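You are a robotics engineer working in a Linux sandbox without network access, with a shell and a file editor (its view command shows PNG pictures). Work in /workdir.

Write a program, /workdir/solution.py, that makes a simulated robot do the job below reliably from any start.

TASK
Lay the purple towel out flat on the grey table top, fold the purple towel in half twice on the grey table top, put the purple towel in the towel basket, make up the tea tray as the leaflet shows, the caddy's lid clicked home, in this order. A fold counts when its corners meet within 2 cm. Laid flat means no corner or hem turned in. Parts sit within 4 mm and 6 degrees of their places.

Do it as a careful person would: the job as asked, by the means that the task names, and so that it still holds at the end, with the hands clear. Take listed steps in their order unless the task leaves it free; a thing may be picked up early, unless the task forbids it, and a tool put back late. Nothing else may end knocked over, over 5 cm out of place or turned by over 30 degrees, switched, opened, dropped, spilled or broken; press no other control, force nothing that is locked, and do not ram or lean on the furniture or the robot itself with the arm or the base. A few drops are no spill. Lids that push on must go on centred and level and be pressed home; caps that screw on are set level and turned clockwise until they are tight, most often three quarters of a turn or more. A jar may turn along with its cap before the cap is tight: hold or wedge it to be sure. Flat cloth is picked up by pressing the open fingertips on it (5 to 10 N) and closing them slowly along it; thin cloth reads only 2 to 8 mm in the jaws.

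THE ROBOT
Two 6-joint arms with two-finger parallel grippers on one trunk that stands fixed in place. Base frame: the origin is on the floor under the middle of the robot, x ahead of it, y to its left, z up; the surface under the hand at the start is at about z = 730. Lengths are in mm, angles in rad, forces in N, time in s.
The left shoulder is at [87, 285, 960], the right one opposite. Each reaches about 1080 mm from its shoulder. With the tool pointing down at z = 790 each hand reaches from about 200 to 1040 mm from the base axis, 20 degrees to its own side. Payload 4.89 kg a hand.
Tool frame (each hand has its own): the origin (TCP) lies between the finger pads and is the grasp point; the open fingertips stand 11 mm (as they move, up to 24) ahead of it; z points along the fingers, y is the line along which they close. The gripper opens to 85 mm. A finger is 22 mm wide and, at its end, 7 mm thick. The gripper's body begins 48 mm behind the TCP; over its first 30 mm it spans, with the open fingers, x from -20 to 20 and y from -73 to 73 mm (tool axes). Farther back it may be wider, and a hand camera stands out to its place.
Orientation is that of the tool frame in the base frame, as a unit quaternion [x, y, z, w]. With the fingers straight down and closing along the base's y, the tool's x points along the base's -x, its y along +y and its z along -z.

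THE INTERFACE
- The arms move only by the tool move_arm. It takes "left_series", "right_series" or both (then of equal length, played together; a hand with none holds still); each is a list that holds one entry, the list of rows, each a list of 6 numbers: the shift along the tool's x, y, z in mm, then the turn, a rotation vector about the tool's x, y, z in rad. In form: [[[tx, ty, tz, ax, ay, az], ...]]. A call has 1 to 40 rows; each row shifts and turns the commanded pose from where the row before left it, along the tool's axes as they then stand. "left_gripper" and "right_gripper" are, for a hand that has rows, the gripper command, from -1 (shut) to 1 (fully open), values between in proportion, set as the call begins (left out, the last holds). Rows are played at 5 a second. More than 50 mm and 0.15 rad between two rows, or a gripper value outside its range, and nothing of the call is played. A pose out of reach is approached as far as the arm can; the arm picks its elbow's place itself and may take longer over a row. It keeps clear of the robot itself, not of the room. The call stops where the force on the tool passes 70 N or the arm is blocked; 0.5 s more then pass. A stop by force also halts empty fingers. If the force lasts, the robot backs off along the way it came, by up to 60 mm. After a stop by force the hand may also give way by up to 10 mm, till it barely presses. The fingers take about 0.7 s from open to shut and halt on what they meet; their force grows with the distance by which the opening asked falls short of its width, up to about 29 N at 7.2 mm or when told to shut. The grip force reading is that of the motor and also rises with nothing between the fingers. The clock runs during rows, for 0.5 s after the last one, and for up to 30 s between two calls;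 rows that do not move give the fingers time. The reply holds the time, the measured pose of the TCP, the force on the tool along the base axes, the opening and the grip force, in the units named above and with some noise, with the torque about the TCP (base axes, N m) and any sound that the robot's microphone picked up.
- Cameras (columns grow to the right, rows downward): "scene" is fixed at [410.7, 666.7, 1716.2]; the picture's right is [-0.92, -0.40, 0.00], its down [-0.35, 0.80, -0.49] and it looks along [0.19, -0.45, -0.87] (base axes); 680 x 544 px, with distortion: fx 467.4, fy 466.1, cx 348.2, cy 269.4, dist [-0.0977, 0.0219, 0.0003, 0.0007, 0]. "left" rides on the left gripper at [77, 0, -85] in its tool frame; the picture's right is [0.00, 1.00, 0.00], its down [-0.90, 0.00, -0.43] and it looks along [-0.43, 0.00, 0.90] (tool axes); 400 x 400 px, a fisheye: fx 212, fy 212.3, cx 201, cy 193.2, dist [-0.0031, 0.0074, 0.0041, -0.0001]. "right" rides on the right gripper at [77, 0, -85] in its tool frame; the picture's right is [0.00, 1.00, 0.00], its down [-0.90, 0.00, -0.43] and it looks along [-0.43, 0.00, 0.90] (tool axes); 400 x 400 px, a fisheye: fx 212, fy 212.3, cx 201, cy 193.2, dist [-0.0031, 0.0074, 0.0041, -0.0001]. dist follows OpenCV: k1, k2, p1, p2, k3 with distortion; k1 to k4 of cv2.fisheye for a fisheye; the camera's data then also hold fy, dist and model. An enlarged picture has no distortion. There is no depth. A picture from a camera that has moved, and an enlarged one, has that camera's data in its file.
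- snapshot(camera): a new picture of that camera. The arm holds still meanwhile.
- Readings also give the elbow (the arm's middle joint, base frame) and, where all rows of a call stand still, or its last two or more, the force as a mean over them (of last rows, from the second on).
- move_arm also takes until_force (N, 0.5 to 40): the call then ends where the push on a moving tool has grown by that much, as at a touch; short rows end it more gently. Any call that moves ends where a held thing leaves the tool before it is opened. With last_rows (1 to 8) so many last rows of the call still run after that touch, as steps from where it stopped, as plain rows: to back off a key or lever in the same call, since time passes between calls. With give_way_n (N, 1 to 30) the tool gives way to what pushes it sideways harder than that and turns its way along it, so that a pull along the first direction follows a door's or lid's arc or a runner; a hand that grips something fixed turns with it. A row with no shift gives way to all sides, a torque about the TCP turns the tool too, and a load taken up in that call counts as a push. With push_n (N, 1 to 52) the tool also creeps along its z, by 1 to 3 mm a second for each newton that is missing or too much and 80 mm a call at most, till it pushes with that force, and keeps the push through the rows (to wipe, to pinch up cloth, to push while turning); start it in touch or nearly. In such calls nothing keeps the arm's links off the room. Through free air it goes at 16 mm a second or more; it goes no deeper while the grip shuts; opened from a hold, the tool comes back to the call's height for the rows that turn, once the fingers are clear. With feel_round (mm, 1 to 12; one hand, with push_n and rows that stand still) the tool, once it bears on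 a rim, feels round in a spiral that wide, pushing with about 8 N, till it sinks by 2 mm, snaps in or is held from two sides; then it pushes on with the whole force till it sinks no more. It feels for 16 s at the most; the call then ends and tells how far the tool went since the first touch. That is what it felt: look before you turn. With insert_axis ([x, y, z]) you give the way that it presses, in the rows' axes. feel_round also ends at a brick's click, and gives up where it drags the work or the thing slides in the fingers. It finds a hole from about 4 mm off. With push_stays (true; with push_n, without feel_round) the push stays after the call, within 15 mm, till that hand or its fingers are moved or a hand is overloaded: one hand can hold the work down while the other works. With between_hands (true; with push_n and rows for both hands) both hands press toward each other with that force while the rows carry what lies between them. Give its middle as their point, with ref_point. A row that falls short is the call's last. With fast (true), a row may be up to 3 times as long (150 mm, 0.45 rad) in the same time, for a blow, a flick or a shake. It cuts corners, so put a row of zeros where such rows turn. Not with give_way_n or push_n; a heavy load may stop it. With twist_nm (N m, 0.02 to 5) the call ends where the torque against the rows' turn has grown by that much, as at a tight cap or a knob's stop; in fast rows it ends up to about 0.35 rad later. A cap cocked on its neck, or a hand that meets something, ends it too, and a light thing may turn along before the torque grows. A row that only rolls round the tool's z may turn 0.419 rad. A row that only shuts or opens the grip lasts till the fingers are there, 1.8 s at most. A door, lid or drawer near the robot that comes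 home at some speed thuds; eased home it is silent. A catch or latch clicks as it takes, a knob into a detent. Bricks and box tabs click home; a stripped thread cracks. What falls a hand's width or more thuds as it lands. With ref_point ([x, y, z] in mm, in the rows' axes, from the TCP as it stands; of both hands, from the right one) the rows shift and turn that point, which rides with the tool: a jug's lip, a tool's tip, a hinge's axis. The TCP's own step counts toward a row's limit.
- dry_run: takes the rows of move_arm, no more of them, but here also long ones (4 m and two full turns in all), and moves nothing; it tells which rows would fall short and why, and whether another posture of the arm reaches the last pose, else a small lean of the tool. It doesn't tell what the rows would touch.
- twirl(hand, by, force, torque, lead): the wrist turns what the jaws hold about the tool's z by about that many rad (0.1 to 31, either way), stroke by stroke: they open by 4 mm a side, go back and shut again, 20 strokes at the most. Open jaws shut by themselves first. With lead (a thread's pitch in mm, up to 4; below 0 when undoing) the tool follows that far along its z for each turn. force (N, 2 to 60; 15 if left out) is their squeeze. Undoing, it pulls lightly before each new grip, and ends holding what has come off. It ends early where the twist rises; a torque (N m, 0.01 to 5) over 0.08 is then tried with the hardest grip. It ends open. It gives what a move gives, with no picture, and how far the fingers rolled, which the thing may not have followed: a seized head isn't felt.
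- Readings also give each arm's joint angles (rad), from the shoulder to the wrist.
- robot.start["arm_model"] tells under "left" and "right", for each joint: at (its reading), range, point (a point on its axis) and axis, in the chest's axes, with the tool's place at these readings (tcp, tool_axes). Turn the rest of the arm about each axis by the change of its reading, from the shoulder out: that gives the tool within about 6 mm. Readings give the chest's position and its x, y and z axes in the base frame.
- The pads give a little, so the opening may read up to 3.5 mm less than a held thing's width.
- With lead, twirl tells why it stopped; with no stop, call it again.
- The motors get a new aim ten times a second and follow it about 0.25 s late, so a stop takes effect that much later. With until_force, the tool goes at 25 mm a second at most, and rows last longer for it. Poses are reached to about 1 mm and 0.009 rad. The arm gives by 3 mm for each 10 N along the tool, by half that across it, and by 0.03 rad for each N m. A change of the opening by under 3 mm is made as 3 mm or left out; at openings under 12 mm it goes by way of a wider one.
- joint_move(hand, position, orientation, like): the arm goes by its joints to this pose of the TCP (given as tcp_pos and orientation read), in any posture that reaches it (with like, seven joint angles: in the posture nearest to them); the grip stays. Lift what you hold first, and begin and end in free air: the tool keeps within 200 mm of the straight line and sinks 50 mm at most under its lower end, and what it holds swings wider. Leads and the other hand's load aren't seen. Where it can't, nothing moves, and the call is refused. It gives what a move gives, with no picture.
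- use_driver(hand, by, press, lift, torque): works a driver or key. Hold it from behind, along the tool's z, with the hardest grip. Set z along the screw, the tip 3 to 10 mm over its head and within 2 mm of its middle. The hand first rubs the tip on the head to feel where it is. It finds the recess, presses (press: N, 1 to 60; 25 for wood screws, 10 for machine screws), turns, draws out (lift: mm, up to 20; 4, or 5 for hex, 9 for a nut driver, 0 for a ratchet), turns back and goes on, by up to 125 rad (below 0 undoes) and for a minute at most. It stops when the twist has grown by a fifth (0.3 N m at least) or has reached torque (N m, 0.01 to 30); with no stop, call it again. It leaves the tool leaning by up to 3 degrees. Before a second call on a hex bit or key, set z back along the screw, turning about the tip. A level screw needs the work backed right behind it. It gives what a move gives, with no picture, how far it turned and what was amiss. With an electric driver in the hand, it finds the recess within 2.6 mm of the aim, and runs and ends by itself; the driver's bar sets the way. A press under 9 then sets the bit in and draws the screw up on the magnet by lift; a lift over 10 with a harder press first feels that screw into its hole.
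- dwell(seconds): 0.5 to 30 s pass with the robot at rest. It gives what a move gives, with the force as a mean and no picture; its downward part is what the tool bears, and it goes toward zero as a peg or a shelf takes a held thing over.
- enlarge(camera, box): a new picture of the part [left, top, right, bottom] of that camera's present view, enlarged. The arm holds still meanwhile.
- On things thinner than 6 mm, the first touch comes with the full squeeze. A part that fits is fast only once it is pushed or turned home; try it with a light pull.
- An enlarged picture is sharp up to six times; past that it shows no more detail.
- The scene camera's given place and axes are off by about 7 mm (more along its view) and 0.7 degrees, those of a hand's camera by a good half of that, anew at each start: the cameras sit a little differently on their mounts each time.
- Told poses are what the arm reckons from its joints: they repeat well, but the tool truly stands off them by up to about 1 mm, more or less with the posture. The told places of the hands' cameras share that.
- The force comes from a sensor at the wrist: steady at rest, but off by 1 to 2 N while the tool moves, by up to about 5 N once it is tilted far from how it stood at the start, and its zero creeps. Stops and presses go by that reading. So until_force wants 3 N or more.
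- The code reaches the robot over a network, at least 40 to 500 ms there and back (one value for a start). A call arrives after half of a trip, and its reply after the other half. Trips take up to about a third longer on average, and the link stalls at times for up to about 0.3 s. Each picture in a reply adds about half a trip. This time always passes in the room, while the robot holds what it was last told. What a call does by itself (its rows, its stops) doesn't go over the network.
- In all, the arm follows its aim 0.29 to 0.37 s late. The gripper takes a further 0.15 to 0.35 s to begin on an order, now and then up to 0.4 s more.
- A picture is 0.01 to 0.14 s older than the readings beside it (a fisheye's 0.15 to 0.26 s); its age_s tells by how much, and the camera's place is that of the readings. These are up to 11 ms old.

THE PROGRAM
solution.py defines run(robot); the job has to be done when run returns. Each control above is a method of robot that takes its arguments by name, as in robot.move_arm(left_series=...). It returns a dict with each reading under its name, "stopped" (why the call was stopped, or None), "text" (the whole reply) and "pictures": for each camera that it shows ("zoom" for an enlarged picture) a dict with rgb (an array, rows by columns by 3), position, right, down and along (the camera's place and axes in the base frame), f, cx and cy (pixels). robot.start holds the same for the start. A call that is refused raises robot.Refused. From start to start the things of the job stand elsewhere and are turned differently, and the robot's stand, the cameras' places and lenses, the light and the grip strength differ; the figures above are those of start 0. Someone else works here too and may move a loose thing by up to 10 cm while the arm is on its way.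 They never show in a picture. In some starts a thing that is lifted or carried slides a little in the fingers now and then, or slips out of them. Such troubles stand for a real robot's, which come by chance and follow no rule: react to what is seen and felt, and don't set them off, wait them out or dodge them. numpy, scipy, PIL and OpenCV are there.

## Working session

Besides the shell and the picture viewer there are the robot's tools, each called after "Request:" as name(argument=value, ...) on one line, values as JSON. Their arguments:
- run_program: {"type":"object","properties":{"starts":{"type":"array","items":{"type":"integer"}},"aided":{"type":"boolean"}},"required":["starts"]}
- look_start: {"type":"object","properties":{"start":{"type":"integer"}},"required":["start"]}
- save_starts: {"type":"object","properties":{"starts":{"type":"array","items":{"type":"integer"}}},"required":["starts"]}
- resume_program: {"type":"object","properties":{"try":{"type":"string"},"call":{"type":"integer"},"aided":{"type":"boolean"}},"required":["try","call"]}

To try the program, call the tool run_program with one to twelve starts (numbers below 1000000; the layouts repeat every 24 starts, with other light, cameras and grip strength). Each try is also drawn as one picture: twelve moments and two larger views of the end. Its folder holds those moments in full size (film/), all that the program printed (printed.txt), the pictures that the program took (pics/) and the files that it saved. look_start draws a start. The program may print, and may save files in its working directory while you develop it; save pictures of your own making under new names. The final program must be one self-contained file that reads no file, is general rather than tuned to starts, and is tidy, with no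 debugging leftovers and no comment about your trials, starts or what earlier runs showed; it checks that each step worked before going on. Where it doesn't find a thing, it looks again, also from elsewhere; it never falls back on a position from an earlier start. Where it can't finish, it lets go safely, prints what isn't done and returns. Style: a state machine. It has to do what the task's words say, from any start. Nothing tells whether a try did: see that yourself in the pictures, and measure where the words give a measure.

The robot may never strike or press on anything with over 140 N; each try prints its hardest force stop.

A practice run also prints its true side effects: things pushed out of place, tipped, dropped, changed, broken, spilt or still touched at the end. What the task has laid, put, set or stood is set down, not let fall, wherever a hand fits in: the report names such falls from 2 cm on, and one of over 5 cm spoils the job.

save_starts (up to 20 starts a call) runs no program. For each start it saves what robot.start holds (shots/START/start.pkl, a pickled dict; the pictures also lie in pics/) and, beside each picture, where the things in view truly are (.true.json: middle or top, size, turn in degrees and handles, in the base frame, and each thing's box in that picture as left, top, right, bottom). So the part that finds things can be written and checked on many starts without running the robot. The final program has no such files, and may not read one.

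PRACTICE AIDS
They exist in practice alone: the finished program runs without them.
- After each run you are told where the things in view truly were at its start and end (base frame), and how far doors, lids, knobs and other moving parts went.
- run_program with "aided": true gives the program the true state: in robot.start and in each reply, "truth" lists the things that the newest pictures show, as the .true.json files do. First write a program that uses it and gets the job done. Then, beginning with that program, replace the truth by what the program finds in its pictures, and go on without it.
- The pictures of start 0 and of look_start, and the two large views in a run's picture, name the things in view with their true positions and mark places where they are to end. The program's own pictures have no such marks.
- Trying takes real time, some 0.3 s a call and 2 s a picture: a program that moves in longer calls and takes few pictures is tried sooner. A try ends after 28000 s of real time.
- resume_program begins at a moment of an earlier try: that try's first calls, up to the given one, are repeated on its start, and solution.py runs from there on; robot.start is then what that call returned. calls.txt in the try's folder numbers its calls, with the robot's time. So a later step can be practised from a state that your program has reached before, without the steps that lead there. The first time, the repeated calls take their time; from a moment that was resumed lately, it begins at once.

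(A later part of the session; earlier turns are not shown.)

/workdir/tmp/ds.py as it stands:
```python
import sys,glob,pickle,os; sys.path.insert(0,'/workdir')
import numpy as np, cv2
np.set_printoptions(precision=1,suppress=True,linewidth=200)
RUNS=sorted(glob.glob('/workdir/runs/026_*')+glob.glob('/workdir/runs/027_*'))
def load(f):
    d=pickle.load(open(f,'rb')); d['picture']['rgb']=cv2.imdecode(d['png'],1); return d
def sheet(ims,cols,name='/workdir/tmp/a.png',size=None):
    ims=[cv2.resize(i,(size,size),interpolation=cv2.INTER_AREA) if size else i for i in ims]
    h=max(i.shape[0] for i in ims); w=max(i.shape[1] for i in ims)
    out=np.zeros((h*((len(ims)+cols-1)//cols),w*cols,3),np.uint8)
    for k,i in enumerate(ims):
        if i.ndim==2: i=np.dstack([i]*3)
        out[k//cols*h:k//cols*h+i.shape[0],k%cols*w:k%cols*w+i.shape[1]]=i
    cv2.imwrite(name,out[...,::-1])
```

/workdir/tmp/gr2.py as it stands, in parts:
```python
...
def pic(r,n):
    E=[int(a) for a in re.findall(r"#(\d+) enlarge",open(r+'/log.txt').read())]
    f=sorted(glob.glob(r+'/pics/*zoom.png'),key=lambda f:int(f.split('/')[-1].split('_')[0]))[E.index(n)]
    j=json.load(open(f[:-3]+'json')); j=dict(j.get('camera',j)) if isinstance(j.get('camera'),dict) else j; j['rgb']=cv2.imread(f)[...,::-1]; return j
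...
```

```bash
cd /workdir && cat src/a3_things.py src/b_rig.py
```

```text
# -------------------------------------------------------------------- things
# Each thing is described in its own frame: the origin is the middle of its foot.

TRAY_HALF = np.array([120.0, 90.0])
TRAY_FLOOR = 8.0
BASKET_HALF = np.array([105.0, 105.0])
TEAPOT_SEAT, CADDY_SEAT, SWEET_SEAT = (-45, 22), (66, 42), (-62, -60)
CUP_SEATS = ((15, -50), (80, -35))
TOWEL_SIDE = 316.0
LEAFLET_WIDTH = 420.0
HANDLE_SIDES = np.array([line((9 * side, -56, 44), (11.5 * side, -77, 53), 10) for side in (-1, 1)])
RIM_FROM_SWEET = rectangle(TRAY_HALF, 20 - TRAY_FLOOR, -np.array(SWEET_SEAT), spacing=3)
BASKET_RIM = joined(rectangle(BASKET_HALF, 28, corner=20), rectangle(BASKET_HALF - 4, 28, corner=20))

SHAPES = {
    "teapot": Shape(joined(circle(27.8, 60), circle(31, 60, count=24)),
                    [("clay", ring(31, 39, 52), 0.55), ("dark", ring(0, 22, 60), 0.5)]),
    "strainer": Shape(joined(circle(23.6, 38), circle(31.2, 38)),
                      [("dark", ring(12, 22, 38), 0.15), ("steel", ring(0, 30, 38), 0.85),
                       ("no dark", ring(25.5, 29.5, 38), 0.6), ("no green", ring(0, 22, 38), 0.7)]),
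    "teapot lid": Shape(circle(29, 8),
                        [("clay", ring(0, 25, 10), 0.8), ("no clay", ring(34, 40, 8), 0.7)]),
    "caddy": Shape(joined(circle(22.2, 64.5), circle(24.8, 64.5, count=24)),
                   [("dark", ring(0, 18, 64), 0.8), ("no warm", ring(0, 18, 64), 0.6),
                    ("warm", circle(27.5, 50, count=24)[0], 0.12)]),
    "inner lid": Shape(joined(circle(25, 8), circle(6.3, 17.5, count=24)),
                       [("yellow", ring(0, 4, 16, 8), 0.6), ("steel", ring(12, 22, 8), 0.7)]),
    "outer lid": Shape(circle(28.7, 31),
                       [("warm", ring(0, 25, 31), 0.6), ("copper", ring(0, 26, 31), 0.2),
                        ("no clay", ring(0, 25, 31), 0.6), ("no warm", ring(40, 46, 20), 0.5)]),
    "cup": Shape(joined(circle(24.8, 56), circle(27.5, 56, count=24)),
                 [("green", ring(17, 26, 56), 0.6), ("no warm", circle(27.5, 50, count=24)[0], 0.92)]),
    "sweet": Shape(rectangle((40, 10), 17, spacing=4),
                   [("yellow", line((-36, 0, 17), (-28, 0, 17), 3), 0.6),
                    ("yellow", line((28, 0, 17), (36, 0, 17), 3), 0.6),
                    ("no yellow", line((-16, 0, 17), (16, 0, 17)), 0.7),
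                    ("no yellow", rectangle((54, 25), 10, spacing=20)[0], 0.7)],
                   period=180, turn_step=8),
    "tray": Shape(joined(rectangle(TRAY_HALF, 20, spacing=12),
                         dark_ring(29.2, 33.6, 10, TEAPOT_SEAT), dark_ring(29.8, 34.2, 10, CADDY_SEAT),
                         *[dark_ring(19.2, 23.5, 10, seat) for seat in CUP_SEATS]),
                  [("red", rectangle(TRAY_HALF - 8, 14, spacing=120, corner=25)[0], 0.55),
                   ("red", rectangle(TRAY_HALF - 6, 16, spacing=30)[0], 0.55),
                   ("no red", rectangle(TRAY_HALF + 12, 16, spacing=30)[0], 0.85)],
                  change=BRIGHTER, least_score=0.2, spacing=8, period=360, turn_step=4, depth_span=0),
    "tray rim": Shape(rectangle(TRAY_HALF, 20, spacing=5),
                      [("red", rectangle(TRAY_HALF - 6, 16, spacing=30)[0], 0.55)], change=LESS_RED, depth_span=0),
    "basket": Shape(BASKET_RIM,
                    [("warm", rectangle(BASKET_HALF - 12, 20, spacing=120, corner=15)[0], 0.85),
                     ("yellow", ring(0, 90, 4), 0.5),
                     ("no warm", rectangle(BASKET_HALF + 14, 20, spacing=30)[0], 0.7)],
                    least_score=0.15, spacing=8, period=90, turn_step=4.5),
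    "full basket": Shape(BASKET_RIM,
                         [("purple", ring(0, 60, 20, 8), 0.3),
                          ("warm", rectangle(BASKET_HALF - 6, 24, spacing=30)[0], 0.4),
                          ("no warm", rectangle(BASKET_HALF + 14, 20, spacing=30)[0], 0.7)],
                         least_score=0.12, spacing=8, period=90, turn_step=4.5),
    "large ring": Shape(dark_ring(29.5, 33.9, 3, (0, 0)), [], change=BRIGHTER),
    "small ring": Shape(dark_ring(19.2, 23.5, 3, (0, 0)), [], change=BRIGHTER),
    "tray corner": Shape(RIM_FROM_SWEET[:, np.linalg.norm(RIM_FROM_SWEET[0], axis=1) < 80], [],
                         change=LESS_RED, depth_span=0),
}


@dataclass
class Build:
    """A part's bulk as upright discs (x, y, radius, height), and how the fingers hold it."""

    discs: list
    tip_z: float
    width: float

    def fills(self, opening):
        return abs(opening - self.width) < min(5.0, 0.6 * self.width)


BUILDS = {
    "teapot": Build([(0, 0, 45, 52), (0, 0, 32, 60), (-54, 0, 11, 62),
                     (0, -54, 11, 54), (0, -66, 12, 60), (0, -77, 13, 66)], 46, 5.7),
    "strainer": Build([(0, 0, 32, 38)], 34, 62),
    "teapot lid": Build([(0, 0, 29, 14), (0, 0, 9, 29)], 19, 15.6),
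    "caddy": Build([(0, 0, 29, 64)], 30, 58),
    "inner lid": Build([(0, 0, 25, 8), (0, 0, 7, 18)], 9, 12.9),
    "outer lid": Build([(0, 0, 29, 31)], 15, 56.7),
    "cup": Build([(0, 0, 28, 56)], 36, 55),
    "sweet": Build([(x, 0, 12.5, 17) for x in (-30, -15, 0, 15, 30)], 9, 20),
    "lying cup": Build([(0, 0, 36, 54)], 26, 54),
    "lying caddy": Build([(0, 0, 42, 58)], 29, 58),
}
# Parts that can fall over, as their colour and rings (x, radius) along the level axis from foot to mouth.
# Their builds give the height of that axis.
LYING = {"lying cup": ("green", ((-28, 18), (-12, 24.5), (28, 27.5))),
         "lying caddy": ("warm", ((-32, 29), (10, 29), (32, 24.8)))}


@dataclass(frozen=True)
class Step:
    """A step of the leaflet: what goes where on the tray, how high, and into what.

    A part that touches higher above its place than the slack is not in; the rim is that much above it.
    The play in its socket is used to bring it nearer to its place on the tray.
    """

    kind: str
    seat: tuple
    z: float
    socket: str
    socket_z: float = TRAY_FLOOR
    slack: float = 2.8
    rim: float = 6.5
    play: float = 0.0


LEAFLET = [
    Step("teapot", TEAPOT_SEAT, TRAY_FLOOR, "large ring"),
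    Step("strainer", TEAPOT_SEAT, 32, "teapot", slack=7, rim=32, play=0.6),
    Step("teapot lid", TEAPOT_SEAT, 63, "strainer", 32, play=1.5),
    Step("caddy", CADDY_SEAT, TRAY_FLOOR, "large ring"),
    Step("inner lid", CADDY_SEAT, 66, "caddy"),
    Step("outer lid", CADDY_SEAT, 58, "inner lid", 66, slack=7, rim=16.5),
    Step("cup", CUP_SEATS[0], TRAY_FLOOR, "small ring"),
    Step("cup", CUP_SEATS[1], TRAY_FLOOR, "small ring"),
    Step("sweet", SWEET_SEAT, TRAY_FLOOR, "tray corner"),
]


def upright(kind):
    return kind.replace("lying ", "")


def teapot_yaw(view, place):
    """The turn at which the handle's two sides lie on edges with clay between them, or None."""
    yaws = np.arange(0, 360, 0.5)
    sides = np.array([turned(HANDLE_SIDES, yaw) for yaw in yaws]) + place[:3]
    normals = at_height(heading(yaws), 0.0)[:, None, None]
    edges = np.sqrt(view.edge_strength(sides, normals, 1.2).mean(-1).prod(-1))
    scores = edges * view.share("clay", sides.mean(1))
    return yaws[scores.argmax()] if scores.max() > 0.35 else None


def sweet_yaw(view, place):
    """The turn at which the label's first and densest character lies toward -x."""
    patch = at_height(np.stack(np.meshgrid(np.linspace(-20, -12, 17), ticks(7, 0.5)), -1), 17)
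    inks = []
    for yaw in (place[3], place[3] + 180):
        light = view.sample(view.tones.mean(-1), turned(patch, yaw) + place[:3])
        ink = light.max(0) - light
        inks.append(ink.mean() / np.sqrt(ink.max() + 1e-6))
    return place[3] + 180 * int(np.argmax(inks))


def patch_outlines(mask, points):
    """The outlines of the patches in a mask that was sampled at a grid of points."""
    mask = cv2.morphologyEx(mask.astype(np.uint8), cv2.MORPH_CLOSE, np.ones((5, 5), np.uint8))
    contours, _ = cv2.findContours(mask, cv2.RETR_EXTERNAL, cv2.CHAIN_APPROX_NONE)
    return [points[contour[:, 0, 1], contour[:, 0, 0], :2] for contour in contours]


def lying_places(view, kind, centre, radius):
    """Where patches of colour have the silhouette of a part on its side: a list of (place, score)."""
    (colour, rings), z = LYING[kind], BUILDS[kind].tip_z
    surface = np.array([(x, r * cos, z + r * sin) for x, r in rings for cos, sin in heading(np.arange(0, 360, 15))])
    directions = heading(np.arange(0, 360, 10)).T

    def misfit(unknowns, extent):
        rays = local_point(np.insert(unknowns, 2, centre[2]), surface) - view.position
        drawn = view.position + rays * (centre[2] + z - view.position[2]) / rays[:, 2:]
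        excess = (drawn[:, :2] @ directions).max(0) - extent
        return excess - np.clip(excess.mean(), -1.5, 1.5)

    found, points = [], level_grid(centre, radius + 50, 1.2, centre[2] + z)
    for patch in patch_outlines(view.sample(view.mask(colour), points) > 0.5, points):
        if 1500 < area(patch) < 6000 and distance(patch.mean(0), centre) < radius:
            fits = [least_squares(misfit, [*patch.mean(0), yaw], args=[(patch @ directions).max(0)])
                    for yaw in range(0, 360, 45)]
            best = min(fits, key=lambda fit: fit.cost)
            found.append((np.insert(best.x, 2, centre[2]), 1 - best.fun.std() / 2.5))
    return sorted((each for each in found if each[1] > 0.25), key=lambda each: -each[1])


def spot(view, kind, centre, radius, count=1):
    """Where things of a kind are round a point: a list of (place, score)."""
    if kind in LYING:
        return lying_places(view, kind, centre, radius)[:count]
    found = []
    for place, score in view.find(SHAPES[kind], centre, radius, count):
        yaw = {"teapot": teapot_yaw, "sweet": sweet_yaw}.get(kind, lambda *_: place[3])(view, place)
        if yaw is not None:
            found.append((np.array([*place[:3], wrap(yaw)]), score))
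    return found


def confirm(view, kind, place, span=8.0, turn_span=0.0):
    """The exact place of a thing that is expected close to a place, or None."""
    if kind in LYING:
        return next((found for found, _ in lying_places(view, kind, place, span + 10)), None)
    shape = SHAPES[kind]
    place, score = view.fit(shape, place, span, turn_span)[:2]
    for colour, points, least in shape.patches[:1]:
        if view.share(colour, local_point(place, points)) < 0.7 * least:
            return None
    return place if score > shape.least_score else None


def towel_outline(view, centre, z, tray):
    """The outline of the largest purple patch and whether all of it is in view."""
    points = level_grid(centre, 330, 1.5, z)
    purple = (view.sample(view.mask("purple"), points) > 0.5) & (box_gap(points, tray, tray[3], TRAY_HALF) > 0)
    outline = max(patch_outlines(purple, points), key=area, default=None)
    if outline is None or area(outline) < 60 ** 2:
        return None, False
    return outline, bool(view.shows(at_height(outline, z), 4).all())


def area(outline):
    return cv2.contourArea(outline.astype(np.float32))


def depth_inside(outline, points):
    """How far points lie inside an outline; negative outside."""
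    contour = outline.astype(np.float32)
    return np.array([cv2.pointPolygonTest(contour, (float(x), float(y)), True) for x, y in points])


# -------------------------------------------------------------------- robot

class Arm:
    """What one arm can reach without changing its posture."""

    ROLL_LIMIT = 166.0

    def __init__(self, side, start):
        model = start["arm_model"][side]
        point, axis = np.array(model["point"]), np.array(model["axis"])
        across = axis[1]

        def in_plane(vector):
            return np.linalg.norm(vector - across * (vector @ across))

        self.base = point[0] + start["chest position"]
        self.offset = (point[5] - point[0]) @ across
        self.span = in_plane(point[3] - point[1]) + in_plane(point[4] - point[3])
        self.wrist_link = abs((point[6] - point[5]) @ axis[5])
        self.hand_length = abs((model["tcp"] - point[5]) @ axis[6])
        self.right_limit = -520.0

    def posture(self, pose):
        """The forearm's far end, the normal of the arm's plane and the wrist's roll."""
        axes = tool_axes(pose)
        wrist = pose[:3] - self.hand_length * axes[:, 2] - self.base
        sine = np.clip(self.offset / np.hypot(*wrist[:2]), -1, 1)
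        across = at_height(heading(bearing(wrist) - np.degrees(np.arcsin(sine)) + 90), 0.0)
        outward = unit(np.cross(axes[:, 2], across))
        roll = np.degrees(np.arctan2(-axes[:, 1] @ outward, -axes[:, 0] @ outward))
        return wrist - self.wrist_link * outward - self.offset * across, across, roll

    def reaches(self, pose, spare=10.0):
        forearm, across, roll = self.posture(pose)
        return bool(178 < np.linalg.norm(forearm) < self.span - spare
                    and abs(roll) < self.ROLL_LIMIT
                    and abs(tool_axes(pose)[:, 2] @ across) < 0.85
                    and self.base[1] + forearm[1] > self.right_limit)

    def within(self, pose):
        """The pose, drawn in toward the shoulder as far as the arm is too short for it."""
        inward = at_height(unit(self.base[:2] - pose[:2]), 0.0)
        while np.linalg.norm(self.posture(pose)[0]) > self.span - 6 and distance(pose, self.base) > 400:
            pose = shifted(pose, inward * 3)
        return pose

    def unwound(self, pose):
        """The same pose, its yaw counted the way the wrist gets there."""
        _, across, roll = self.posture(pose)
        natural = bearing(across) - 90 + roll
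        pose = np.array(pose, float)
        pose[3] = natural + wrap(pose[3] - natural)
        return pose


class Rig:
    """Moves, grips and pictures, in poses of the base frame."""

    SAFE_Z = 885.0
    VIEW_BIAS = 5.0

    def __init__(self, robot):
        self.robot = robot
        self.reading = robot.start
        self.snaps = 0
        self.arms = {side: Arm(side, robot.start) for side in SIDES}
        self.lenses = {side: robot.start["pictures"][side] for side in SIDES}
        self.mounts = {side: np.zeros(6) for side in SIDES}
        self.greys = {side: None for side in SIDES}
        self.rest_poses = {"left": np.array([370.0, 520, 1020, 0, 0, 0]),
                           "right": np.array([370.0, -380, 1020, 0, 0, 0])}
        self.camera_axes = {side: tool_axes(self.pose(side)).T @ View(self.lenses[side]).axes
                            for side in SIDES}
        # Rows start from the commanded pose, which the measured one misses by a little.
        self.aims = {side: self.pose(side) for side in SIDES}

    def pose(self, side):
        axes = Rotation.from_quat(self.reading[side + "_orientation"]).as_matrix()
        return self.arms[side].unwound(pose_from(self.reading[side + "_tcp_pos"], axes))

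    def width(self, side):
        return self.reading[side + "_grip_width"]

    def squeeze(self, side):
        return self.reading[side + "_grip_force"]

    def force(self, side):
        return np.array(self.reading[side + "_contact_force"])

    def move(self, paths, speed=220.0, grip=None, wait=0, **options):
        """Lead each hand through its poses, in step. True if a touch ended the move."""
        paths = {side: [self.arms[side].within(pose) for pose in poses] for side, poses in paths.items()}
        for _ in range(2):
            if self._play(paths, speed, grip, wait, options):
                return True
            paths = {side: poses[-1:] for side, poses in paths.items()
                     if poses and np.linalg.norm(self.pose(side)[:3] - poses[-1][:3]) > 20}
            if not paths or "push_n" in options:
                return False
            NOTE("ASTRAY", {side: (self.pose(side), poses[-1]) for side, poses in paths.items()})
        raise Trouble(f"the {min(paths)} hand fell short of its goal")

    def _play(self, paths, speed, grip, wait, options):
        tracks = {side: [self.aims[side]] for side in paths}
        for goals in zip(*paths.values()):
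            legs = {side: self.arms[side].unwound(goal) - tracks[side][-1]
                    for side, goal in zip(paths, goals)}
            count = max(max(np.linalg.norm(leg[:3]) * 5 / speed,
                            (abs(leg[3]) + np.linalg.norm(leg[4:])) / 8, 1)
                        for leg in legs.values())
            count = int(np.ceil(count))
            for side, leg in legs.items():
                origin = tracks[side][-1]
                tracks[side] += [origin + leg * (i + 1) / count for i in range(count)]
        series = {side: self._rows(track) + [[0.0] * 6] * wait for side, track in tracks.items()}
        for first in range(0, len(next(iter(series.values()))), 40):
            call = dict(options)
            for side, rows in series.items():
                call[side + "_series"] = [rows[first:first + 40]]
                if grip is not None:
                    call[side + "_gripper"] = float(np.clip(2 * grip / FULL_OPEN - 1, -1, 1))
            self.reading = self.robot.move_arm(**call)
            self.snaps += "heard: snap" in self.reading["text"]
            stopped = self.reading["stopped"]
            for side, track in tracks.items():
                aim, pose = track[min(first + 40, len(track) - 1)], self.pose(side)
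                astray = np.linalg.norm(pose - aim) > 4 or stopped or "push_n" in options
                self.aims[side] = pose if astray else aim
            if stopped and ("feel_round" in options and "it sank" in stopped
                            or "until_force" in options and "as was asked" in stopped):
                return True
            if stopped:
                raise (Slip if "left the tool" in stopped else Trouble)(stopped)
        return False

    @staticmethod
    def _rows(track):
        rows = []
        for here, there in zip(track, track[1:]):
            axes = tool_axes(here)
            turn = Rotation.from_matrix(axes.T @ tool_axes(there)).as_rotvec()
            rows.append([float(v) for v in (*(axes.T @ (there[:3] - here[:3])), *turn)])
        return rows

    def go(self, side, *poses, **options):
        return self.move({side: list(poses)}, **options)

    def grip(self, sides, width, wait=3, **options):
        self.move({side: [] for side in sides}, grip=width, wait=wait, **options)

    def travel(self, goals, **options):
        """Take empty hands to poses, passing over everything on the table."""
        paths = {}
        for side, goal in goals.items():
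            here = self.pose(side)
            paths[side] = [with_height(here, max(here[2], self.SAFE_Z)),
                           with_height(goal, max(goal[2], self.SAFE_Z)), goal]
        self.move(paths, **options)

    def rest(self, *sides):
        away = {side: self.rest_poses[side] for side in sides
                if np.linalg.norm(self.pose(side)[:3] - self.rest_poses[side][:3]) > 30}
        if away:
            self.travel(away)

    def withdraw(self):
        """Ease the fingers of a low hand open and draw it out upward."""
        for side in SIDES:
            pose = self.pose(side)
            if pose[2] < self.SAFE_Z - 5:
                self.grip([side], self.width(side) + 12)
                pose = backed_off(pose, 25)
                self.go(side, pose, with_height(pose, self.SAFE_Z + 25), speed=100)

    def make_way(self, side, *poses):
        """Send the other hand to its rest if it is near where this one is going."""
        other = self.pose(OTHER[side])
        if min(SIGN[side] * (pose[1] - other[1]) for pose in (self.pose(side), *poses)) < 420:
            self.rest(OTHER[side])

    def view_pose(self, side, target, height, offset=(0.0, 0.0)):
        """A pose whose camera looks on a point from as nearly above as the arm allows."""
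        arm = self.arms[side]
        inward = np.sign(self.rest_poses[side][1] * 0.5 - target[1])
        steps = [(back, aside) for back in range(0, 440, 30) for aside in range(0, 330, 40)]
        for back, aside in sorted(steps, key=lambda step: np.hypot(*step)):
            aside *= inward
            camera = np.array([target[0] - back + offset[0], target[1] + aside + offset[1],
                               TABLE_Z + height])
            lean, roll = np.degrees(np.arctan2(target[:2] - camera[:2], height))
            pose = np.array([*camera, 0, lean - self.VIEW_BIAS, roll / 2])
            pose = shifted(pose, -tool_axes(pose) @ CAMERA_ON_TOOL)
            if arm.reaches(pose):
                return pose
        raise Trouble("no place to look from")

    def picture(self, side, target, radius):
        """An enlarged picture of what lies within a radius of a point."""
        pose = self.pose(side)
        axes = tool_axes(pose)
        lens = View(self.lenses[side])
        lens.position, lens.axes = pose[:3] + axes @ CAMERA_ON_TOOL, axes @ self.camera_axes[side]
        middle = lens.project(target)
        size = lens.rgb.shape[0]
        half = lens.focal[0] * np.arctan(radius / np.linalg.norm(target - lens.position))
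        half = int(np.clip(half, size / 12, size / 3))
        left, top = (int(v) for v in np.clip(middle - half, 0, size - 2 * half))
        reply = self.robot.enlarge(camera=side, box=[left, top, left + 2 * half, top + 2 * half])
        return self.view(side, reply["pictures"]["zoom"])

    def view(self, side, picture):
        return View(picture, self.mounts[side], self.greys[side])

    def nearer(self, point):
        return min(SIDES, key=lambda side: distance(self.arms[side].base, point))

    def look(self, side, target, radius, height, offset=(0.0, 0.0)):
        target = at_height(target, TABLE_Z + 15)
        pose = self.view_pose(side, target, height, offset)
        self.make_way(side, pose)
        self.travel({side: pose}, grip=FULL_OPEN, wait=2)
        return self.picture(side, target, radius)
```

```bash
cd /workdir && cat src/c_survey.py src/d_plan.py
```

```text
# -------------------------------------------------------------------- survey

class Surveyor:
    """Finds the table and the things on it with the hands' cameras."""

    ROUND_KINDS = ("cup", "caddy", "outer lid", "teapot lid", "strainer", "inner lid")

    def __init__(self, rig, world):
        self.rig, self.world = rig, world
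        self.calibrated = set()
        self.reseated = Counter()

    def find_table(self):
        """Find the table's front and left edges; the rest follows from its size."""
        self.rig.greys["left"] = View(self.rig.look("left", np.array([760, 320]), 190, 420).picture).grey
        for target in ((540, 660), (540, 520), (540, 800), (640, 660), (440, 660)):
            view = self.rig.look("left", np.array(target), 230, 430)
            across = ticks(230, 1.0)
            front = self._edge(view, [line((x, target[1] - 200, TABLE_Z), (x, target[1] - 90, TABLE_Z), 20)
                                      for x in target[0] + across], np.array([1, 0, 0]))
            if front is None:
                continue
            left = self._edge(view, [line((front[0] + 20, y, TABLE_Z), (front[0] + 150, y, TABLE_Z), 20)
                                     for y in target[1] + across], np.array([0, -1, 0]))
            if left is not None:
                self.world.front, self.world.left = front[0] + TABLE_MARGIN, left[1] - TABLE_MARGIN
                self.world.right = left[1] - TABLE_LENGTH + TABLE_MARGIN
                self.rig.arms["right"].right_limit = self.world.right + 30
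                return
        raise Trouble("the table's corner was not found")

    @staticmethod
    def _edge(view, lines, inward):
        lines = np.array(lines)
        bare = [view.share("plain", lines + inward * depth) * view.share("no dark", lines + inward * depth)
                for depth in (4, 9, -4, -9)]
        scores = view.edge_strength(lines, inward, 1.5).mean(-1) * (np.mean(bare[:2], 0) - np.mean(bare[2:], 0))
        return lines[scores.argmax(), 0] if scores.max() > 0.15 else None

    def sweep(self, nudge):
        """Pictures of the whole table, as (hand, picture, target)."""
        world, shots = self.world, []
        for column, y in enumerate(np.linspace(world.left - 140, world.right + 140, 5)):
            side = "left" if y > 0 else "right"
            for depth in (130, 400)[::1 if column % 2 == 0 else -1]:
                target = np.array([world.front + depth, y, TABLE_Z])
                view = self.rig.look(side, target, 215, 420 - abs(nudge), (0, nudge))
                shots.append((side, view.picture, target))
        return shots

    def learn_grey(self, side, shots):
        """Learn how the bare table looks to a camera."""
        world = self.world
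        table = at_height(np.mgrid[world.front:world.front + 480:8, world.right:world.left:8].T, TABLE_Z)
        views = [View(picture) for hand, picture, _ in shots if hand == side]
        self.rig.greys[side] = commonest_grey(np.concatenate([view.sample(view.tones, table)[view.shows(table)]
                                                              for view in views]))

    def find_leaflet(self, shots):
        """The middle and turn of the standing leaflet's foot: a long, bright edge at the back."""
        world, found = self.world, []
        views = [self.rig.view(side, picture) for side, picture, _ in shots]
        grid = at_height(np.stack(np.meshgrid(ticks(110, 2), ticks(600, 6), indexing="ij"), -1), TABLE_Z)
        for yaw in ticks(10, 1):
            points = turned(grid, yaw) + [world.front + 510, (world.left + world.right) / 2, 0]
            edges = sum(view.edge_strength(points, turned((1, 0, 0), yaw), 3, BRIGHTER) for view in views)
            edges = edges / np.maximum(sum(view.shows(points) for view in views), 1)
            scores = cv2.blur(edges, (int(LEAFLET_WIDTH / 6), 1), borderType=cv2.BORDER_CONSTANT)
            found.append((scores.max(), *points.reshape(-1, 3)[scores.argmax()], yaw))
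        score, *place = max(found)
        NOTE("leaflet", score, np.array(place))
        return np.array(place) if score > 0.2 else None

    def candidates(self, shots, kinds, z=TABLE_Z):
        """Every likely sighting on the table as (score, kind, place), best first."""
        world, found = self.world, []
        for side, picture, target in shots:
            view = self.rig.view(side, picture)
            for kind in kinds:
                for place, score in spot(view, kind, at_height(target, z), 250, 2):
                    if 0 < place[0] - world.front < 570 and world.right < place[1] < world.left:
                        found.append((score, kind, place))
        return sorted(found, key=lambda sighting: -sighting[0])

    def calibrate(self, side, sightings):
        """Learn how a camera sits on its hand by seeing one part from several sides."""
        arm = self.rig.arms[side]
        stations = [(0, 0, 0, 875), (90, 40, -60, 875), (150, 20, 50, 875), (-90, 0, 0, 875), (-60, 30, 0, 1040)]

        def poses(place):
            found = []
            for yaw, x, y, z in stations:
                choices = (np.array([*(place[:2] + turned((x + dx, y + dy), yaw)), z, yaw, 0, 0])
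                           for dx, dy in ((0, 0), (0, 70), (0, -70), (70, 0), (70, 70), (70, -70)))
                found += [pose for pose in choices if arm.reaches(pose)][:1]
            return found

        ranked = sorted((sighting for sighting in sightings if sighting[0] > 0.45),
                        key=lambda sighting: -len(poses(sighting[2])))
        for _, kind, place in ranked[:3]:
            seen = []
            for pose in poses(place):
                self.rig.make_way(side, pose)
                self.rig.travel({side: pose}, wait=3)
                middle = place[:3] + UP * SHAPES[kind].outline[0, :, 2].mean()
                view = View(self.rig.picture(side, middle, 60).picture)
                fitted, score, depth = view.fit(SHAPES[kind], place, 20, depth_span=12)
                if score > 0.25:
                    point = at_height(fitted, middle[2])
                    seen.append((view, point + unit(point - view.position) * depth))
            if len(seen) >= 3:
                mount, misfit = self._solve_mount(seen, middle[2])
                if misfit < 3:
                    self.rig.mounts[side] = mount
                    self.calibrated.add(side)
                    return
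        raise Trouble(f"the {side} camera could not be calibrated")

    @staticmethod
    def _solve_mount(seen, z):
        def misfits(unknowns):
            mount, point = unknowns[:6], at_height(unknowns[6:], z)
            parts = [mount[:3] / 4.0, mount[3:] / 0.45]
            for view, sighted in seen:
                measured = (sighted - view.position) @ view.axes
                expected = ((point - view.position) @ view.axes - mount[:3]) @ rotation(np.radians(mount[3:]))
                far = np.linalg.norm(expected)
                parts += [(unit(measured) * far - expected) / 0.4, [(np.linalg.norm(measured) / far - 1) / 0.012]]
            return np.concatenate(parts)

        result = least_squares(misfits, [0] * 6 + list(seen[0][1][:2]), loss="soft_l1")
        return result.x[:6], np.abs(result.fun[6:]).max()

    def survey(self):
        """Find the tray, the basket, the towel and all loose parts. Gives the kinds not found."""
        world, shots = self.world, []
        if world.front is None:
            self.find_table()
        for nudge, least_score in ((0, 0.36), (90, 0.26)):
            shots += self.sweep(nudge)
            for side in set(SIDES) - self.calibrated:
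                self.learn_grey(side, shots)
            for side in set(SIDES) - self.calibrated:
                self.calibrate(side, self.candidates(shots, self.ROUND_KINDS))
            missing = self._read(shots, least_score)
            if not missing:
                break
        if {"leaflet", "tray", "basket"} & set(missing):
            raise Trouble("not found: " + ", ".join(missing))
        return missing

    def _read(self, shots, least_score):
        world = self.world
        world.leaflet = self.find_leaflet(shots)
        if world.leaflet is None:
            return ["leaflet"]
        trays = self.candidates(shots, ["tray"])
        baskets = self.candidates(shots, ["basket"]) or self.candidates(shots, ["full basket"])
        NOTE("trays", [round(t[0], 2) for t in trays], "baskets", [round(t[0], 2) for t in baskets])
        if not (trays and baskets):
            return ["basket" if trays else "tray"]
        tray = trays[0][2]
        if world.top_parts():
            # With its rings covered, the tray looks the same either way round.
            tray[3] = world.tray[3] + wrap(tray[3] - world.tray[3], 180)
        world.set_tray(tray)
        world.basket = baskets[0][2]
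        outlines = [towel_outline(self.rig.view(side, picture), target, TABLE_Z + 8, world.tray)[0]
                    for side, picture, target in shots]
        world.towel = max((outline for outline in outlines if outline is not None), key=area, default=None)
        world.parts = [part for part in world.parts if part.step is not None]
        wanted = [step.kind for step in LEAFLET if not world.seated(step)]
        for lying, on_tray in product((False, True), repeat=2):
            kinds = [kind for kind in LYING if upright(kind) in wanted] if lying else set(wanted)
            for score, kind, place in self.candidates(shots, kinds, TABLE_Z + TRAY_FLOOR * on_tray):
                if (upright(kind) in wanted and score > least_score + 0.14 * (on_tray or lying)
                        and (box_gap(place, world.tray, world.tray[3], TRAY_HALF) < 0) == on_tray
                        and all(distance(place, part.place) > 36 for part in world.parts)):
                    world.parts.append(Part(kind, place))
                    wanted.remove(upright(kind))
        return wanted + ["towel"] * (world.towel is None)

    def measure(self, kind, place):
        """The exact place of the tray or the basket, from a close look."""
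        view = self.rig.look(self.rig.nearer(place), place, 170, 310)
        found = confirm(view, kind, place, 12, 3)
        if found is None:
            raise Trouble(f"the {kind} is not where it was")
        return found

    def measure_tray(self):
        self.world.set_tray(self.measure("tray rim", self.world.tray))

    def check_seat(self, part):
        """See that a part which nothing covers sits in its place; if not, it counts as loose again."""
        rig, world, seat = self.rig, self.world, part.place
        view = rig.picture(rig.nearer(world.tray), seat[:3] + UP * 25, 115 if part.kind == "teapot" else 70)
        found = confirm(view, part.kind, seat, 8, 8 * (part.kind == "sweet"))
        KEEP_PART(view, part, seat, found)
        if found is None:
            world.parts.remove(part)
            raise Trouble(f"the {part.kind} is not in its place")
        if part.kind == "teapot":
            found[3] = teapot_yaw(view, found) or found[3]
        askew = abs(wrap(found[3] - seat[3]))
        NOTE("check", part.kind, found[:2] - seat[:2], askew)
        # What is still off after being set anew is most likely an error of measure.
        if distance(found, seat) > 3.9 + self.reseated[part.step] or askew > 5 + self.reseated[part.step] / 2:
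            self.reseated[part.step] += 1
            part.place, part.step = found, None
            raise Replan(f"the {part.kind} sits too far off its place")


# ------------------------------------------------------------------ planning

LIFT = 115.0
PEEK = 55.0
UNROUND = ("teapot", "sweet", *LYING)


@dataclass
class Grasp:
    """A way to hold a part: the tool's pose with the part at the origin."""

    pose: np.ndarray
    steady: bool
    cost: float = 0.0
    opening: float = FULL_OPEN

    def at(self, place):
        return carried(self.pose, np.zeros(4), place)

    def stood_up(self, kind):
        """This hold on a lying part, once the part has been turned onto its foot."""
        turn = rotation([0, -np.pi / 2, 0])
        foot = np.array([LYING[kind][1][0][0], 0, BUILDS[kind].tip_z])
        return replace(self, pose=pose_from(turn @ (self.pose[:3] - foot), turn @ tool_axes(self.pose)))


@dataclass
class Move:
    part: Part
    side: str
    grasp: Grasp
    target: np.ndarray


def grasps(kind):
    """All ways to hold a kind of part. Only steady ones serve to seat it or to stand it up."""
    build, found = BUILDS[kind], []
    if kind == "teapot":
        # It is wider than the jaws: they pinch its sloping shoulder, best opposite to the handle.
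        for direction, flip in product((-135, *range(-50, 150, 15)), (1, -1)):
            tip = at_height(heading(direction) * 34, build.tip_z)
            found.append(Grasp(tip_pose(tip, build.width, direction - 90 * flip, 0, 28 * flip), True,
                               15 * abs(heading(direction + 5)[0])))
        return found
    if kind in LYING:
        for yaw, askew, lean, roll in product((0, 180), (0, 20, -20), range(-45, 46, 15), (0, 25, -25)):
            steady = not (askew or roll) and lean == (45 if yaw else -45)
            pose = tip_pose((8 * steady, 0, build.tip_z), build.width, yaw + askew, lean, roll)
            found.append(Grasp(backed_off(pose, -9), steady, abs(lean) + abs(roll) + 2 * abs(askew)))
        return found
    yaws = (0, 180, 20, -20, 160, 200, 35, -35, 145, 215) if kind == "sweet" else range(0, 360, 15)
    for yaw, lean in product(yaws, (0, 15, -15, 25, -25, 35, -35, 45, -45)):
        # The low corner of a leaning fingertip takes the place of its middle.
        sine = np.sin(np.radians(lean))
        tip = at_height(heading(yaw) * 6 * np.sign(lean), build.tip_z + 11 * abs(sine))
        askew = abs(wrap(yaw, 180)) if kind == "sweet" else 0
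        for offset in ((-22, 0) if kind == "sweet" and not askew else (0,)):
            steady = not lean and (kind != "sweet" or offset < 0)
            found.append(Grasp(tip_pose(tip + [offset, 0, 0], build.width, yaw, lean), steady,
                               abs(lean) + 1.5 * askew + 5 * (offset < 0)))
    return found


def peeking(pose, length):
    """The pose moved on until the camera, rather than the held part, is over the same spot."""
    return shifted(pose, at_height(heading(pose[3]) * length, 0.0))


def first(candidates):
    return next(filter(None, candidates), None)


def anywhere(points):
    """The distance of points from a region that is empty."""
    return np.full(len(points), np.inf)


def openings(kind):
    """How wide the jaws open to take a part and to let go of it."""
    width = BUILDS[kind].width
    taking, leaving = {"teapot": (20, 14), "sweet": (36, 7)}.get(kind, (22, 11))
    return min(width + taking, FULL_OPEN), width + leaving


class Planner:
    """Chooses the hand, the grasp and the spot for moving a part."""

    def __init__(self, rig, world):
        self.rig, self.world = rig, world

    def _cost(self, side, pose, width, discs, picking):
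        """What a pose costs, or None if it is out of reach or too tight."""
        arm = self.rig.arms[side]
        above = [shifted(pose, UP * LIFT)] + [backed_off(pose, LIFT)] * picking
        if not all(arm.reaches(each) for each in (pose, *above)):
            return None
        approach = (0, 25, 60) if picking and pose[4:].any() else (0,)
        gap = min(self.world.clearance(discs, backed_off(pose, back), width) for back in approach)
        return None if gap < 3 + 2 * picking else 0.08 * abs(arm.posture(pose)[2]) - 1.5 * min(gap, 18)

    def picks(self, part, place, discs, steady_only):
        """The ways to take a part from a place as (cost, hand, grasp), cheapest first.

        A part that was missed there may lie askew: wider jaws take it from another side, and only to set it down.
        """
        found, missed = [], self.world.missed_yaws(part.kind, place)
        widths = openings(part.kind)
        if missed and part.kind != "teapot":
            if steady_only:
                return []
            widths = (min(widths[0] + 20, FULL_OPEN), *widths)
        for side, grasp in product(SIDES, grasps(part.kind)):
            pose = grasp.at(place)
            repeats = sum(abs(wrap(pose[3] - yaw, 180)) < 35 for yaw in missed)
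            for narrower, width in enumerate(widths if grasp.steady or not steady_only else ()):
                cost = self._cost(side, pose, width, discs, True)
                if cost is not None:
                    found.append((cost + grasp.cost + 15 * narrower + 40 * repeats, side, replace(grasp, opening=width)))
                    break
        return sorted(found, key=lambda pick: pick[0])

    def _best_move(self, part, picks, target, discs, peek=0.0):
        """The cheapest pick that can put the part on a target and reach beyond it; round parts may turn."""
        round_part = part.kind not in UNROUND
        moves, tried = [], set()
        for pick_cost, side, grasp in picks:
            if round_part and (side, grasp.pose[4]) in tried:
                continue
            tried.add((side, grasp.pose[4]))
            for yaw in np.arange(0, 360, 10) if round_part else [target[3]]:
                place = np.array([*target[:3], yaw])
                pose = grasp.at(place)
                cost = self._cost(side, pose, openings(part.kind)[1], discs, False)
                if cost is not None and self.rig.arms[side].reaches(peeking(shifted(pose, UP * LIFT), peek)):
                    turn = abs(wrap(yaw - part.place[3]))
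                    moves.append((pick_cost + cost + 0.02 * turn, Move(part, side, grasp, place)))
            if moves and (round_part or len(moves) > 3):
                break
        return min(moves, key=lambda move: move[0], default=(0, None))[1]

    def to_seat(self, part, seat, start=None):
        """The move that seats a part or, if it lies on its side, stands it up on the spot."""
        discs, start = self.world.discs(without=part), part.place if start is None else start
        picks = self.picks(part, start, discs, True)
        if part.kind not in LYING:
            return self._best_move(part, picks, seat, discs, PEEK)
        for _, side, grasp in picks:
            if self._cost(side, grasp.stood_up(part.kind).at(start), openings(part.kind)[1], discs, False) is not None:
                return Move(part, side, grasp, start)
        return None

    def to_spot(self, part, keep_out=anywhere, seat=None):
        """A move to bare table, outside a region; if a seat is given, to where it is one move away."""
        world = self.world
        discs = world.discs(without=part)
        picks = first(self.picks(part, part.place, world.discs(part, give), False) for give in (0, 15, 35)) or []
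        grid = np.mgrid[world.front:world.front + 500:20, world.right:world.left:20]
        spots = grid.reshape(2, -1).T
        radius = 2 + max(np.hypot(x, y) + reach for x, y, reach, _ in BUILDS[part.kind].discs)
        room = world.room(discs, spots) - radius
        usable = (room > (12 if part.kind == "teapot" else 30)) & (keep_out(spots) > radius)
        tray_arm = self.rig.arms[self.rig.nearer(world.tray)]
        stretch = np.linalg.norm(spots - tray_arm.base[:2], axis=1)
        passed = np.rint((np.linspace(part.place[:2], spots, 12) - spots[0]) / 20).astype(int)
        blocked = (room[np.ravel_multi_index(passed.T, grid.shape[1:], mode="clip")] < 0).mean(1)
        costs = (np.linalg.norm(spots - part.place[:2], axis=1) * (0.3 + blocked) - 2 * np.minimum(room, 48)
                 + 250 * (stretch > 880) + np.maximum(stretch - 780, 0))
        turns = sorted(range(-180, 180, 20), key=abs) if part.kind in UNROUND else [0]
        reach = {side: self.rig.arms[side].base[:2] for _, side, _ in picks}
        tried = []
        for spot_ in spots[usable][np.argsort(costs[usable])]:
            if (all(distance(spot_, base) > 1050 for base in reach.values())
                    or any(distance(spot_, other) < 35 for other in tried)):
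                continue
            tried.append(spot_)
            for turn in turns:
                target = np.array([*spot_, TABLE_Z, part.place[3] + turn])
                move = self._best_move(part, picks[:40], target, discs)
                if move and (seat is None or self.to_seat(part, seat, move.target)):
                    return move
            if len(tried) > 80:
                break
        return None

    def away_from(self, part, keep_out=anywhere):
        """A move that takes one of a part's nearest neighbours away from it."""
        def gap(points):
            return np.minimum(keep_out(points), np.linalg.norm(points - part.place[:2], axis=1) - 150)

        others = [other for other in self.world.loose_parts() if 0 < distance(other.place, part.place) < 150]
        return first(self.to_spot(other, gap) for other in sorted(others, key=lambda other: distance(other.place, part.place)))
```

```bash
cd /workdir && for d in runs/06[0-7]_start*; do grep -H -A0 "socket tray corner\|PART sweet" $d/log.txt | sed 's/runs\///; s/\/log.txt//' | cut -c1-170; done | tail -70; cat tmp/br.py; cat tmp/gr2.py | head -30
```

```text
060_start120:PART sweet true off [-0.8 -0.8] z 738.0 yaw 0.0 tilt 0.0 tray err [2.  3.4]
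060_start121:PART sweet true off [-0.  1.] z 738.0 yaw 0.0 tilt 0.0 tray err [ 0.  -0.2]
--
060_start121:PART sweet true off [-0.  1.] z 738.0 yaw 0.0 tilt 0.0 tray err [-0.1 -0.2]
060_start125:PART sweet true off [-0.1  1. ] z 738.0 yaw 0.0 tilt 0.0 tray err [-0.8 -1. ]
--
060_start125:PART sweet true off [-0.1  1. ] z 738.0 yaw 0.0 tilt 0.0 tray err [-0.8 -1. ]
060_start141:PART sweet true off [-2.4 -1. ] z 738.0 yaw 0.0 tilt 0.0 tray err [0.7 1.5]
--
060_start141:PART sweet true off [-2.4 -1. ] z 738.0 yaw 0.0 tilt 0.0 tray err [0.7 1.5]
060_start142:PART sweet true off [0.8 0.6] z 738.0 yaw 0.0 tilt 0.0 tray err [-0.6  0.1]
--
060_start142:PART sweet true off [0.8 0.6] z 738.0 yaw 0.0 tilt 0.0 tray err [-0.5 -0. ]
066_start195:PART sweet true off [1.2 0.2] z 738.0 yaw 0.0 tilt 0.0 tray err [-0.2  0.8]
--
066_start195:PART sweet true off [1.2 0.2] z 738.0 yaw 0.0 tilt 0.0 tray err [-0.2  0.8]
066_start198:PART sweet true off [ 0.2 -0.8] z 738.0 yaw 0.0 tilt 0.0 tray err [0.4 0. ]
--
066_start198:PART sweet true off [ 0.2 -0.8] z 738.0 yaw 0.0 tilt 0.0 tray err [0.7 0.1]
066_start204:PART sweet true off [-1.5 -0. ] z 738.0 yaw 0.0 tilt 0.0 tray err [0.8 0.8]
--
066_start204:PART sweet true off [-1.5 -0. ] z 738.0 yaw 0.0 tilt 0.0 tray err [0.8 1. ]
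067_start212:  * socket tray corner [-1. -4.]
--
067_start212:  * socket tray corner [-0.8 -3.8]
--
067_start212:  * socket tray corner [-0.8 -4.1]
--
067_start212:  * socket tray corner [-0.3  0.2]
--
067_start212:PART sweet true off [-2.  -0.9] z 738.0 yaw 0.0 tilt 0.0 tray err [ 0.7 -0.6]
--
067_start212:PART sweet true off [-2.  -0.9] z 738.0 yaw 0.0 tilt 0.0 tray err [ 0.7 -0.6]
from ds import *
from solution import *
import solution, json, re
def zoom_of(run,call):
    calls=[l.split() for l in open(run+'/calls.txt')]
    k=[int(c[0]) for c in calls if c[-1]=='enlarge'].index(call)
    f=sorted(glob.glob(run+'/pics/*_zoom.json'),key=lambda s:int(os.path.basename(s).split('_')[0]))[k]
    p=json.load(open(f)); p={a:np.array(b) if isinstance(b,list) else b for a,b in p.items()}; p['rgb']=cv2.imread(f[:-4]+'png')[...,::-1].copy(); return p
if __name__=='__main__':
  CORNER=rectangle(TRAY_HALF,12,-np.array(SWEET_SEAT),spacing=3); CORNER=CORNER[:,np.linalg.norm(CORNER[0,:,:2],axis=1)<80]
  S=Shape(CORNER,[],change=LESS_RED,depth_span=0)
  ims=[]
  for run in sorted(glob.glob('/workdir/runs/0[56]*')):
    if not os.path.exists(run+'/log.txt'): continue
    L=open(run+'/log.txt').read().split('\n'); st=None; side=None
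    for i,l in enumerate(L):
        if l.startswith('=== '): st=int(l.split()[3])
        if '* seat sweet' in l: side='left' if 'left' in l else 'right'
        if 'socket brackets' in l or 'place for the sweet' in l:
            call=int([x for x in L[:i] if 'enlarge' in x][-1].split()[0][1:])
            try: state=pickle.load(open(f'{run}/state{st}.pkl','rb')); p=zoom_of(run,call)
            except Exception as e: print(run,e); continue
            tray=state[0]['tray']; v=View(p,state[1][side],state[2][side])
            te=[x for x in L[:i] if 'tray err' in x]
            te=np.array([float(x) for x in te[-1].split('tray err')[1].strip(' []').split()]) if te else np.zeros(2)
            seat=np.array([*local_point(tray,(*SWEET_SEAT,8)),tray[3]])
            a,sa,_=v.fit(SHAPES['brackets'],seat,5); b,sb,_=v.fit(S,seat,5)
            print(os.path.basename(run),side,'trayerr',turned(te,-tray[3]),'brackets',turned(a[:2]-seat[:2]-te,-tray[3]),round(float(sa),2),'corner',turned(b[:2]-seat[:2]-te,-tray[3]),round(float(sb),2), [x.strip() for x in L[i+1:i+12] if '* seated' in x])
            ims.append(v.rgb)
  sheet(ims[-24:],6,size=250)
from fake import *
import json,re
def pic(r,n):
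    E=[int(a) for a in re.findall(r"#(\d+) enlarge",open(r+'/log.txt').read())]
    f=sorted(glob.glob(r+'/pics/*zoom.png'),key=lambda f:int(f.split('/')[-1].split('_')[0]))[E.index(n)]
    j=json.load(open(f[:-3]+'json')); j=dict(j.get('camera',j)) if isinstance(j.get('camera'),dict) else j; j['rgb']=cv2.imread(f)[...,::-1]; return j
if __name__=='__main__':
  D=[]
  for r in sorted(glob.glob('/workdir/runs/06[0-7]_*')):
    st=sorted(int(re.findall(r'\d+',f)[-1]) for f in glob.glob(r+'/state*.pkl')); L=open(r+'/log.txt').read()
    if '=== survey call 0' not in L: continue
    E=[(int(a),b) for a,b in re.findall(r"#(\d+) enlarge \{'camera': '(\w+)'",L)]
    i=next(i for i in range(3,len(E)) if E[i][1]=='right'); k=max(j for j in range(i,i+7) if E[j][1]=='right' and all(e[1]=='right' for e in E[i:j+1]) and j-i<6)
    E=E[i-4:i+6] if (k-i)>=5 else E[i-6:i+4]
    f,job=mk(r.split('/')[-1],st[0],4,False) if st else mk('067_start206',58,4,False); old=dict(job.rig.greys)
    shots=[(s,pic(r,n),None) for n,s in E]
    for s in SIDES: job.surveyor.learn_grey(s,shots)
    d=[np.array([*(-np.diff(job.rig.greys[s]-old[s])),(job.rig.greys[s]-old[s])[1]])*100 for s in SIDES]; D.append(np.ravel(d))
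    if not st or np.abs(D[-1]).max()>8: print(r[14:],*d,-np.diff(job.rig.greys['right'])*100)
  print(np.median(D,0),np.std(D,0))
```

```bash
cd /workdir && grep -n "socket tray corner" -A28 runs/067_start212/log.txt | grep -v "^[0-9]*-   #" | cut -c1-200 | head -50; grep -h "socket" runs/06[5-7]_start*/log.txt | awk '{print}' | sort | cut -c1-70 | tail -80 | column -c 220
```

```text
549:  * socket tray corner [-1. -4.]
554-  * seated sweet 6.8
556-  * pecked [ 0.4 -1.5  6.4] [0.1 0.  4.8]
559-  * pecked [2.3 1.  7. ] [-0.3  0.3  5.7]
562-  * pecked [0.9 1.5 7.1] [-0.8  0.1  6. ]
565-  * pecked [ 1.5 -1.3  6.3] [-0.8  0.7  4.2]
568-  * pecked [-2.4  0.2  6.8] [0.6 0.1 5. ]
571-  * pecked [-1.7  1.   7. ] [-0.8  0.3  6.1]
574-  * pecked [ 0.1 -1.8  6.3] [-0.6  0.   5.1]
--
603:  * socket tray corner [-0.8 -3.8]
608-  * seated sweet 7.2
610-  * pecked [-0.5 -0.1  6.6] [-0.1  0.2  5.6]
613-  * pecked [-0.8  2.5  6.9] [-0.3 -0.3  5.8]
616-  * pecked [-2.5 -0.3  6.3] [0.  0.  4.7]
619-  * pecked [1.  1.3 7.1] [-0.6  0.   5.9]
622-  * pecked [ 1.  -0.6  7. ] [-0.4  0.6  5.7]
625-  * pecked [-0.8 -2.2  6.5] [0.5 0.5 5.8]
628-  * pecked [ 2.5 -0.4  6.8] [-0.7 -0.4  5.8]
--
651:  * socket tray corner [-0.8 -4.1]
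656-  * seated sweet 7.3
658-  * pecked [-0.7 -0.2  6.8] [ 0.4 -0.8  4.8]
661-  * pecked [ 1.1 -1.2  6.9] [ 0.6 -0.   6.2]
664-  * pecked [ 1.9 -0.8  6.9] [ 0.  -1.2  5.8]
667-  * pecked [-1.  -1.6  6.8] [ 0.7 -0.4  5.1]
670-  * pecked [-0.9  2.   7.2] [ 0.2 -0.7  6. ]
673-  * pecked [1.  1.7 7.1] [-0.5 -0.5  5.7]
676-  * pecked [-2.2  0.3  6.7] [ 0.4 -0.7  4.3]
--
699:  * socket tray corner [-0.3  0.2]
704-  * seated sweet 0.3
711-PART sweet true off [-2.  -0.9] z 738.0 yaw 0.0 tilt 0.0 tray err [ 0.7 -0.6]
712-  * check sweet [-0.7  0.3] 0.37
713-=== assemble call 518 real 1079
714-=== inspect call 518 real 1079
718-PART teapot lid true off [-1.3 -1. ] z 793.0 yaw -10.0 tilt 0.0 tray err [ 0.7 -0.6]
719-  * check teapot lid [0.3 0.1] 0.0
721-PART outer lid true off [0.4 0.6] z 788.0 yaw -30.0 tilt 0.0 tray err [ 0.7 -0.6]
722-  * check outer lid [1.5 1.3] 0.0
724-PART cup true off [-0.5 -0.2] z 738.0 yaw -111.0 tilt 0.0 tray err [ 0.7 -0.6]
725-  * check cup [0.4 1.1] 0.0
727-PART cup true off [-0.5  0.1] z 738.0 yaw -123.0 tilt 0.0 tray err [ 0.7 -0.6]bash: column: command not found
```

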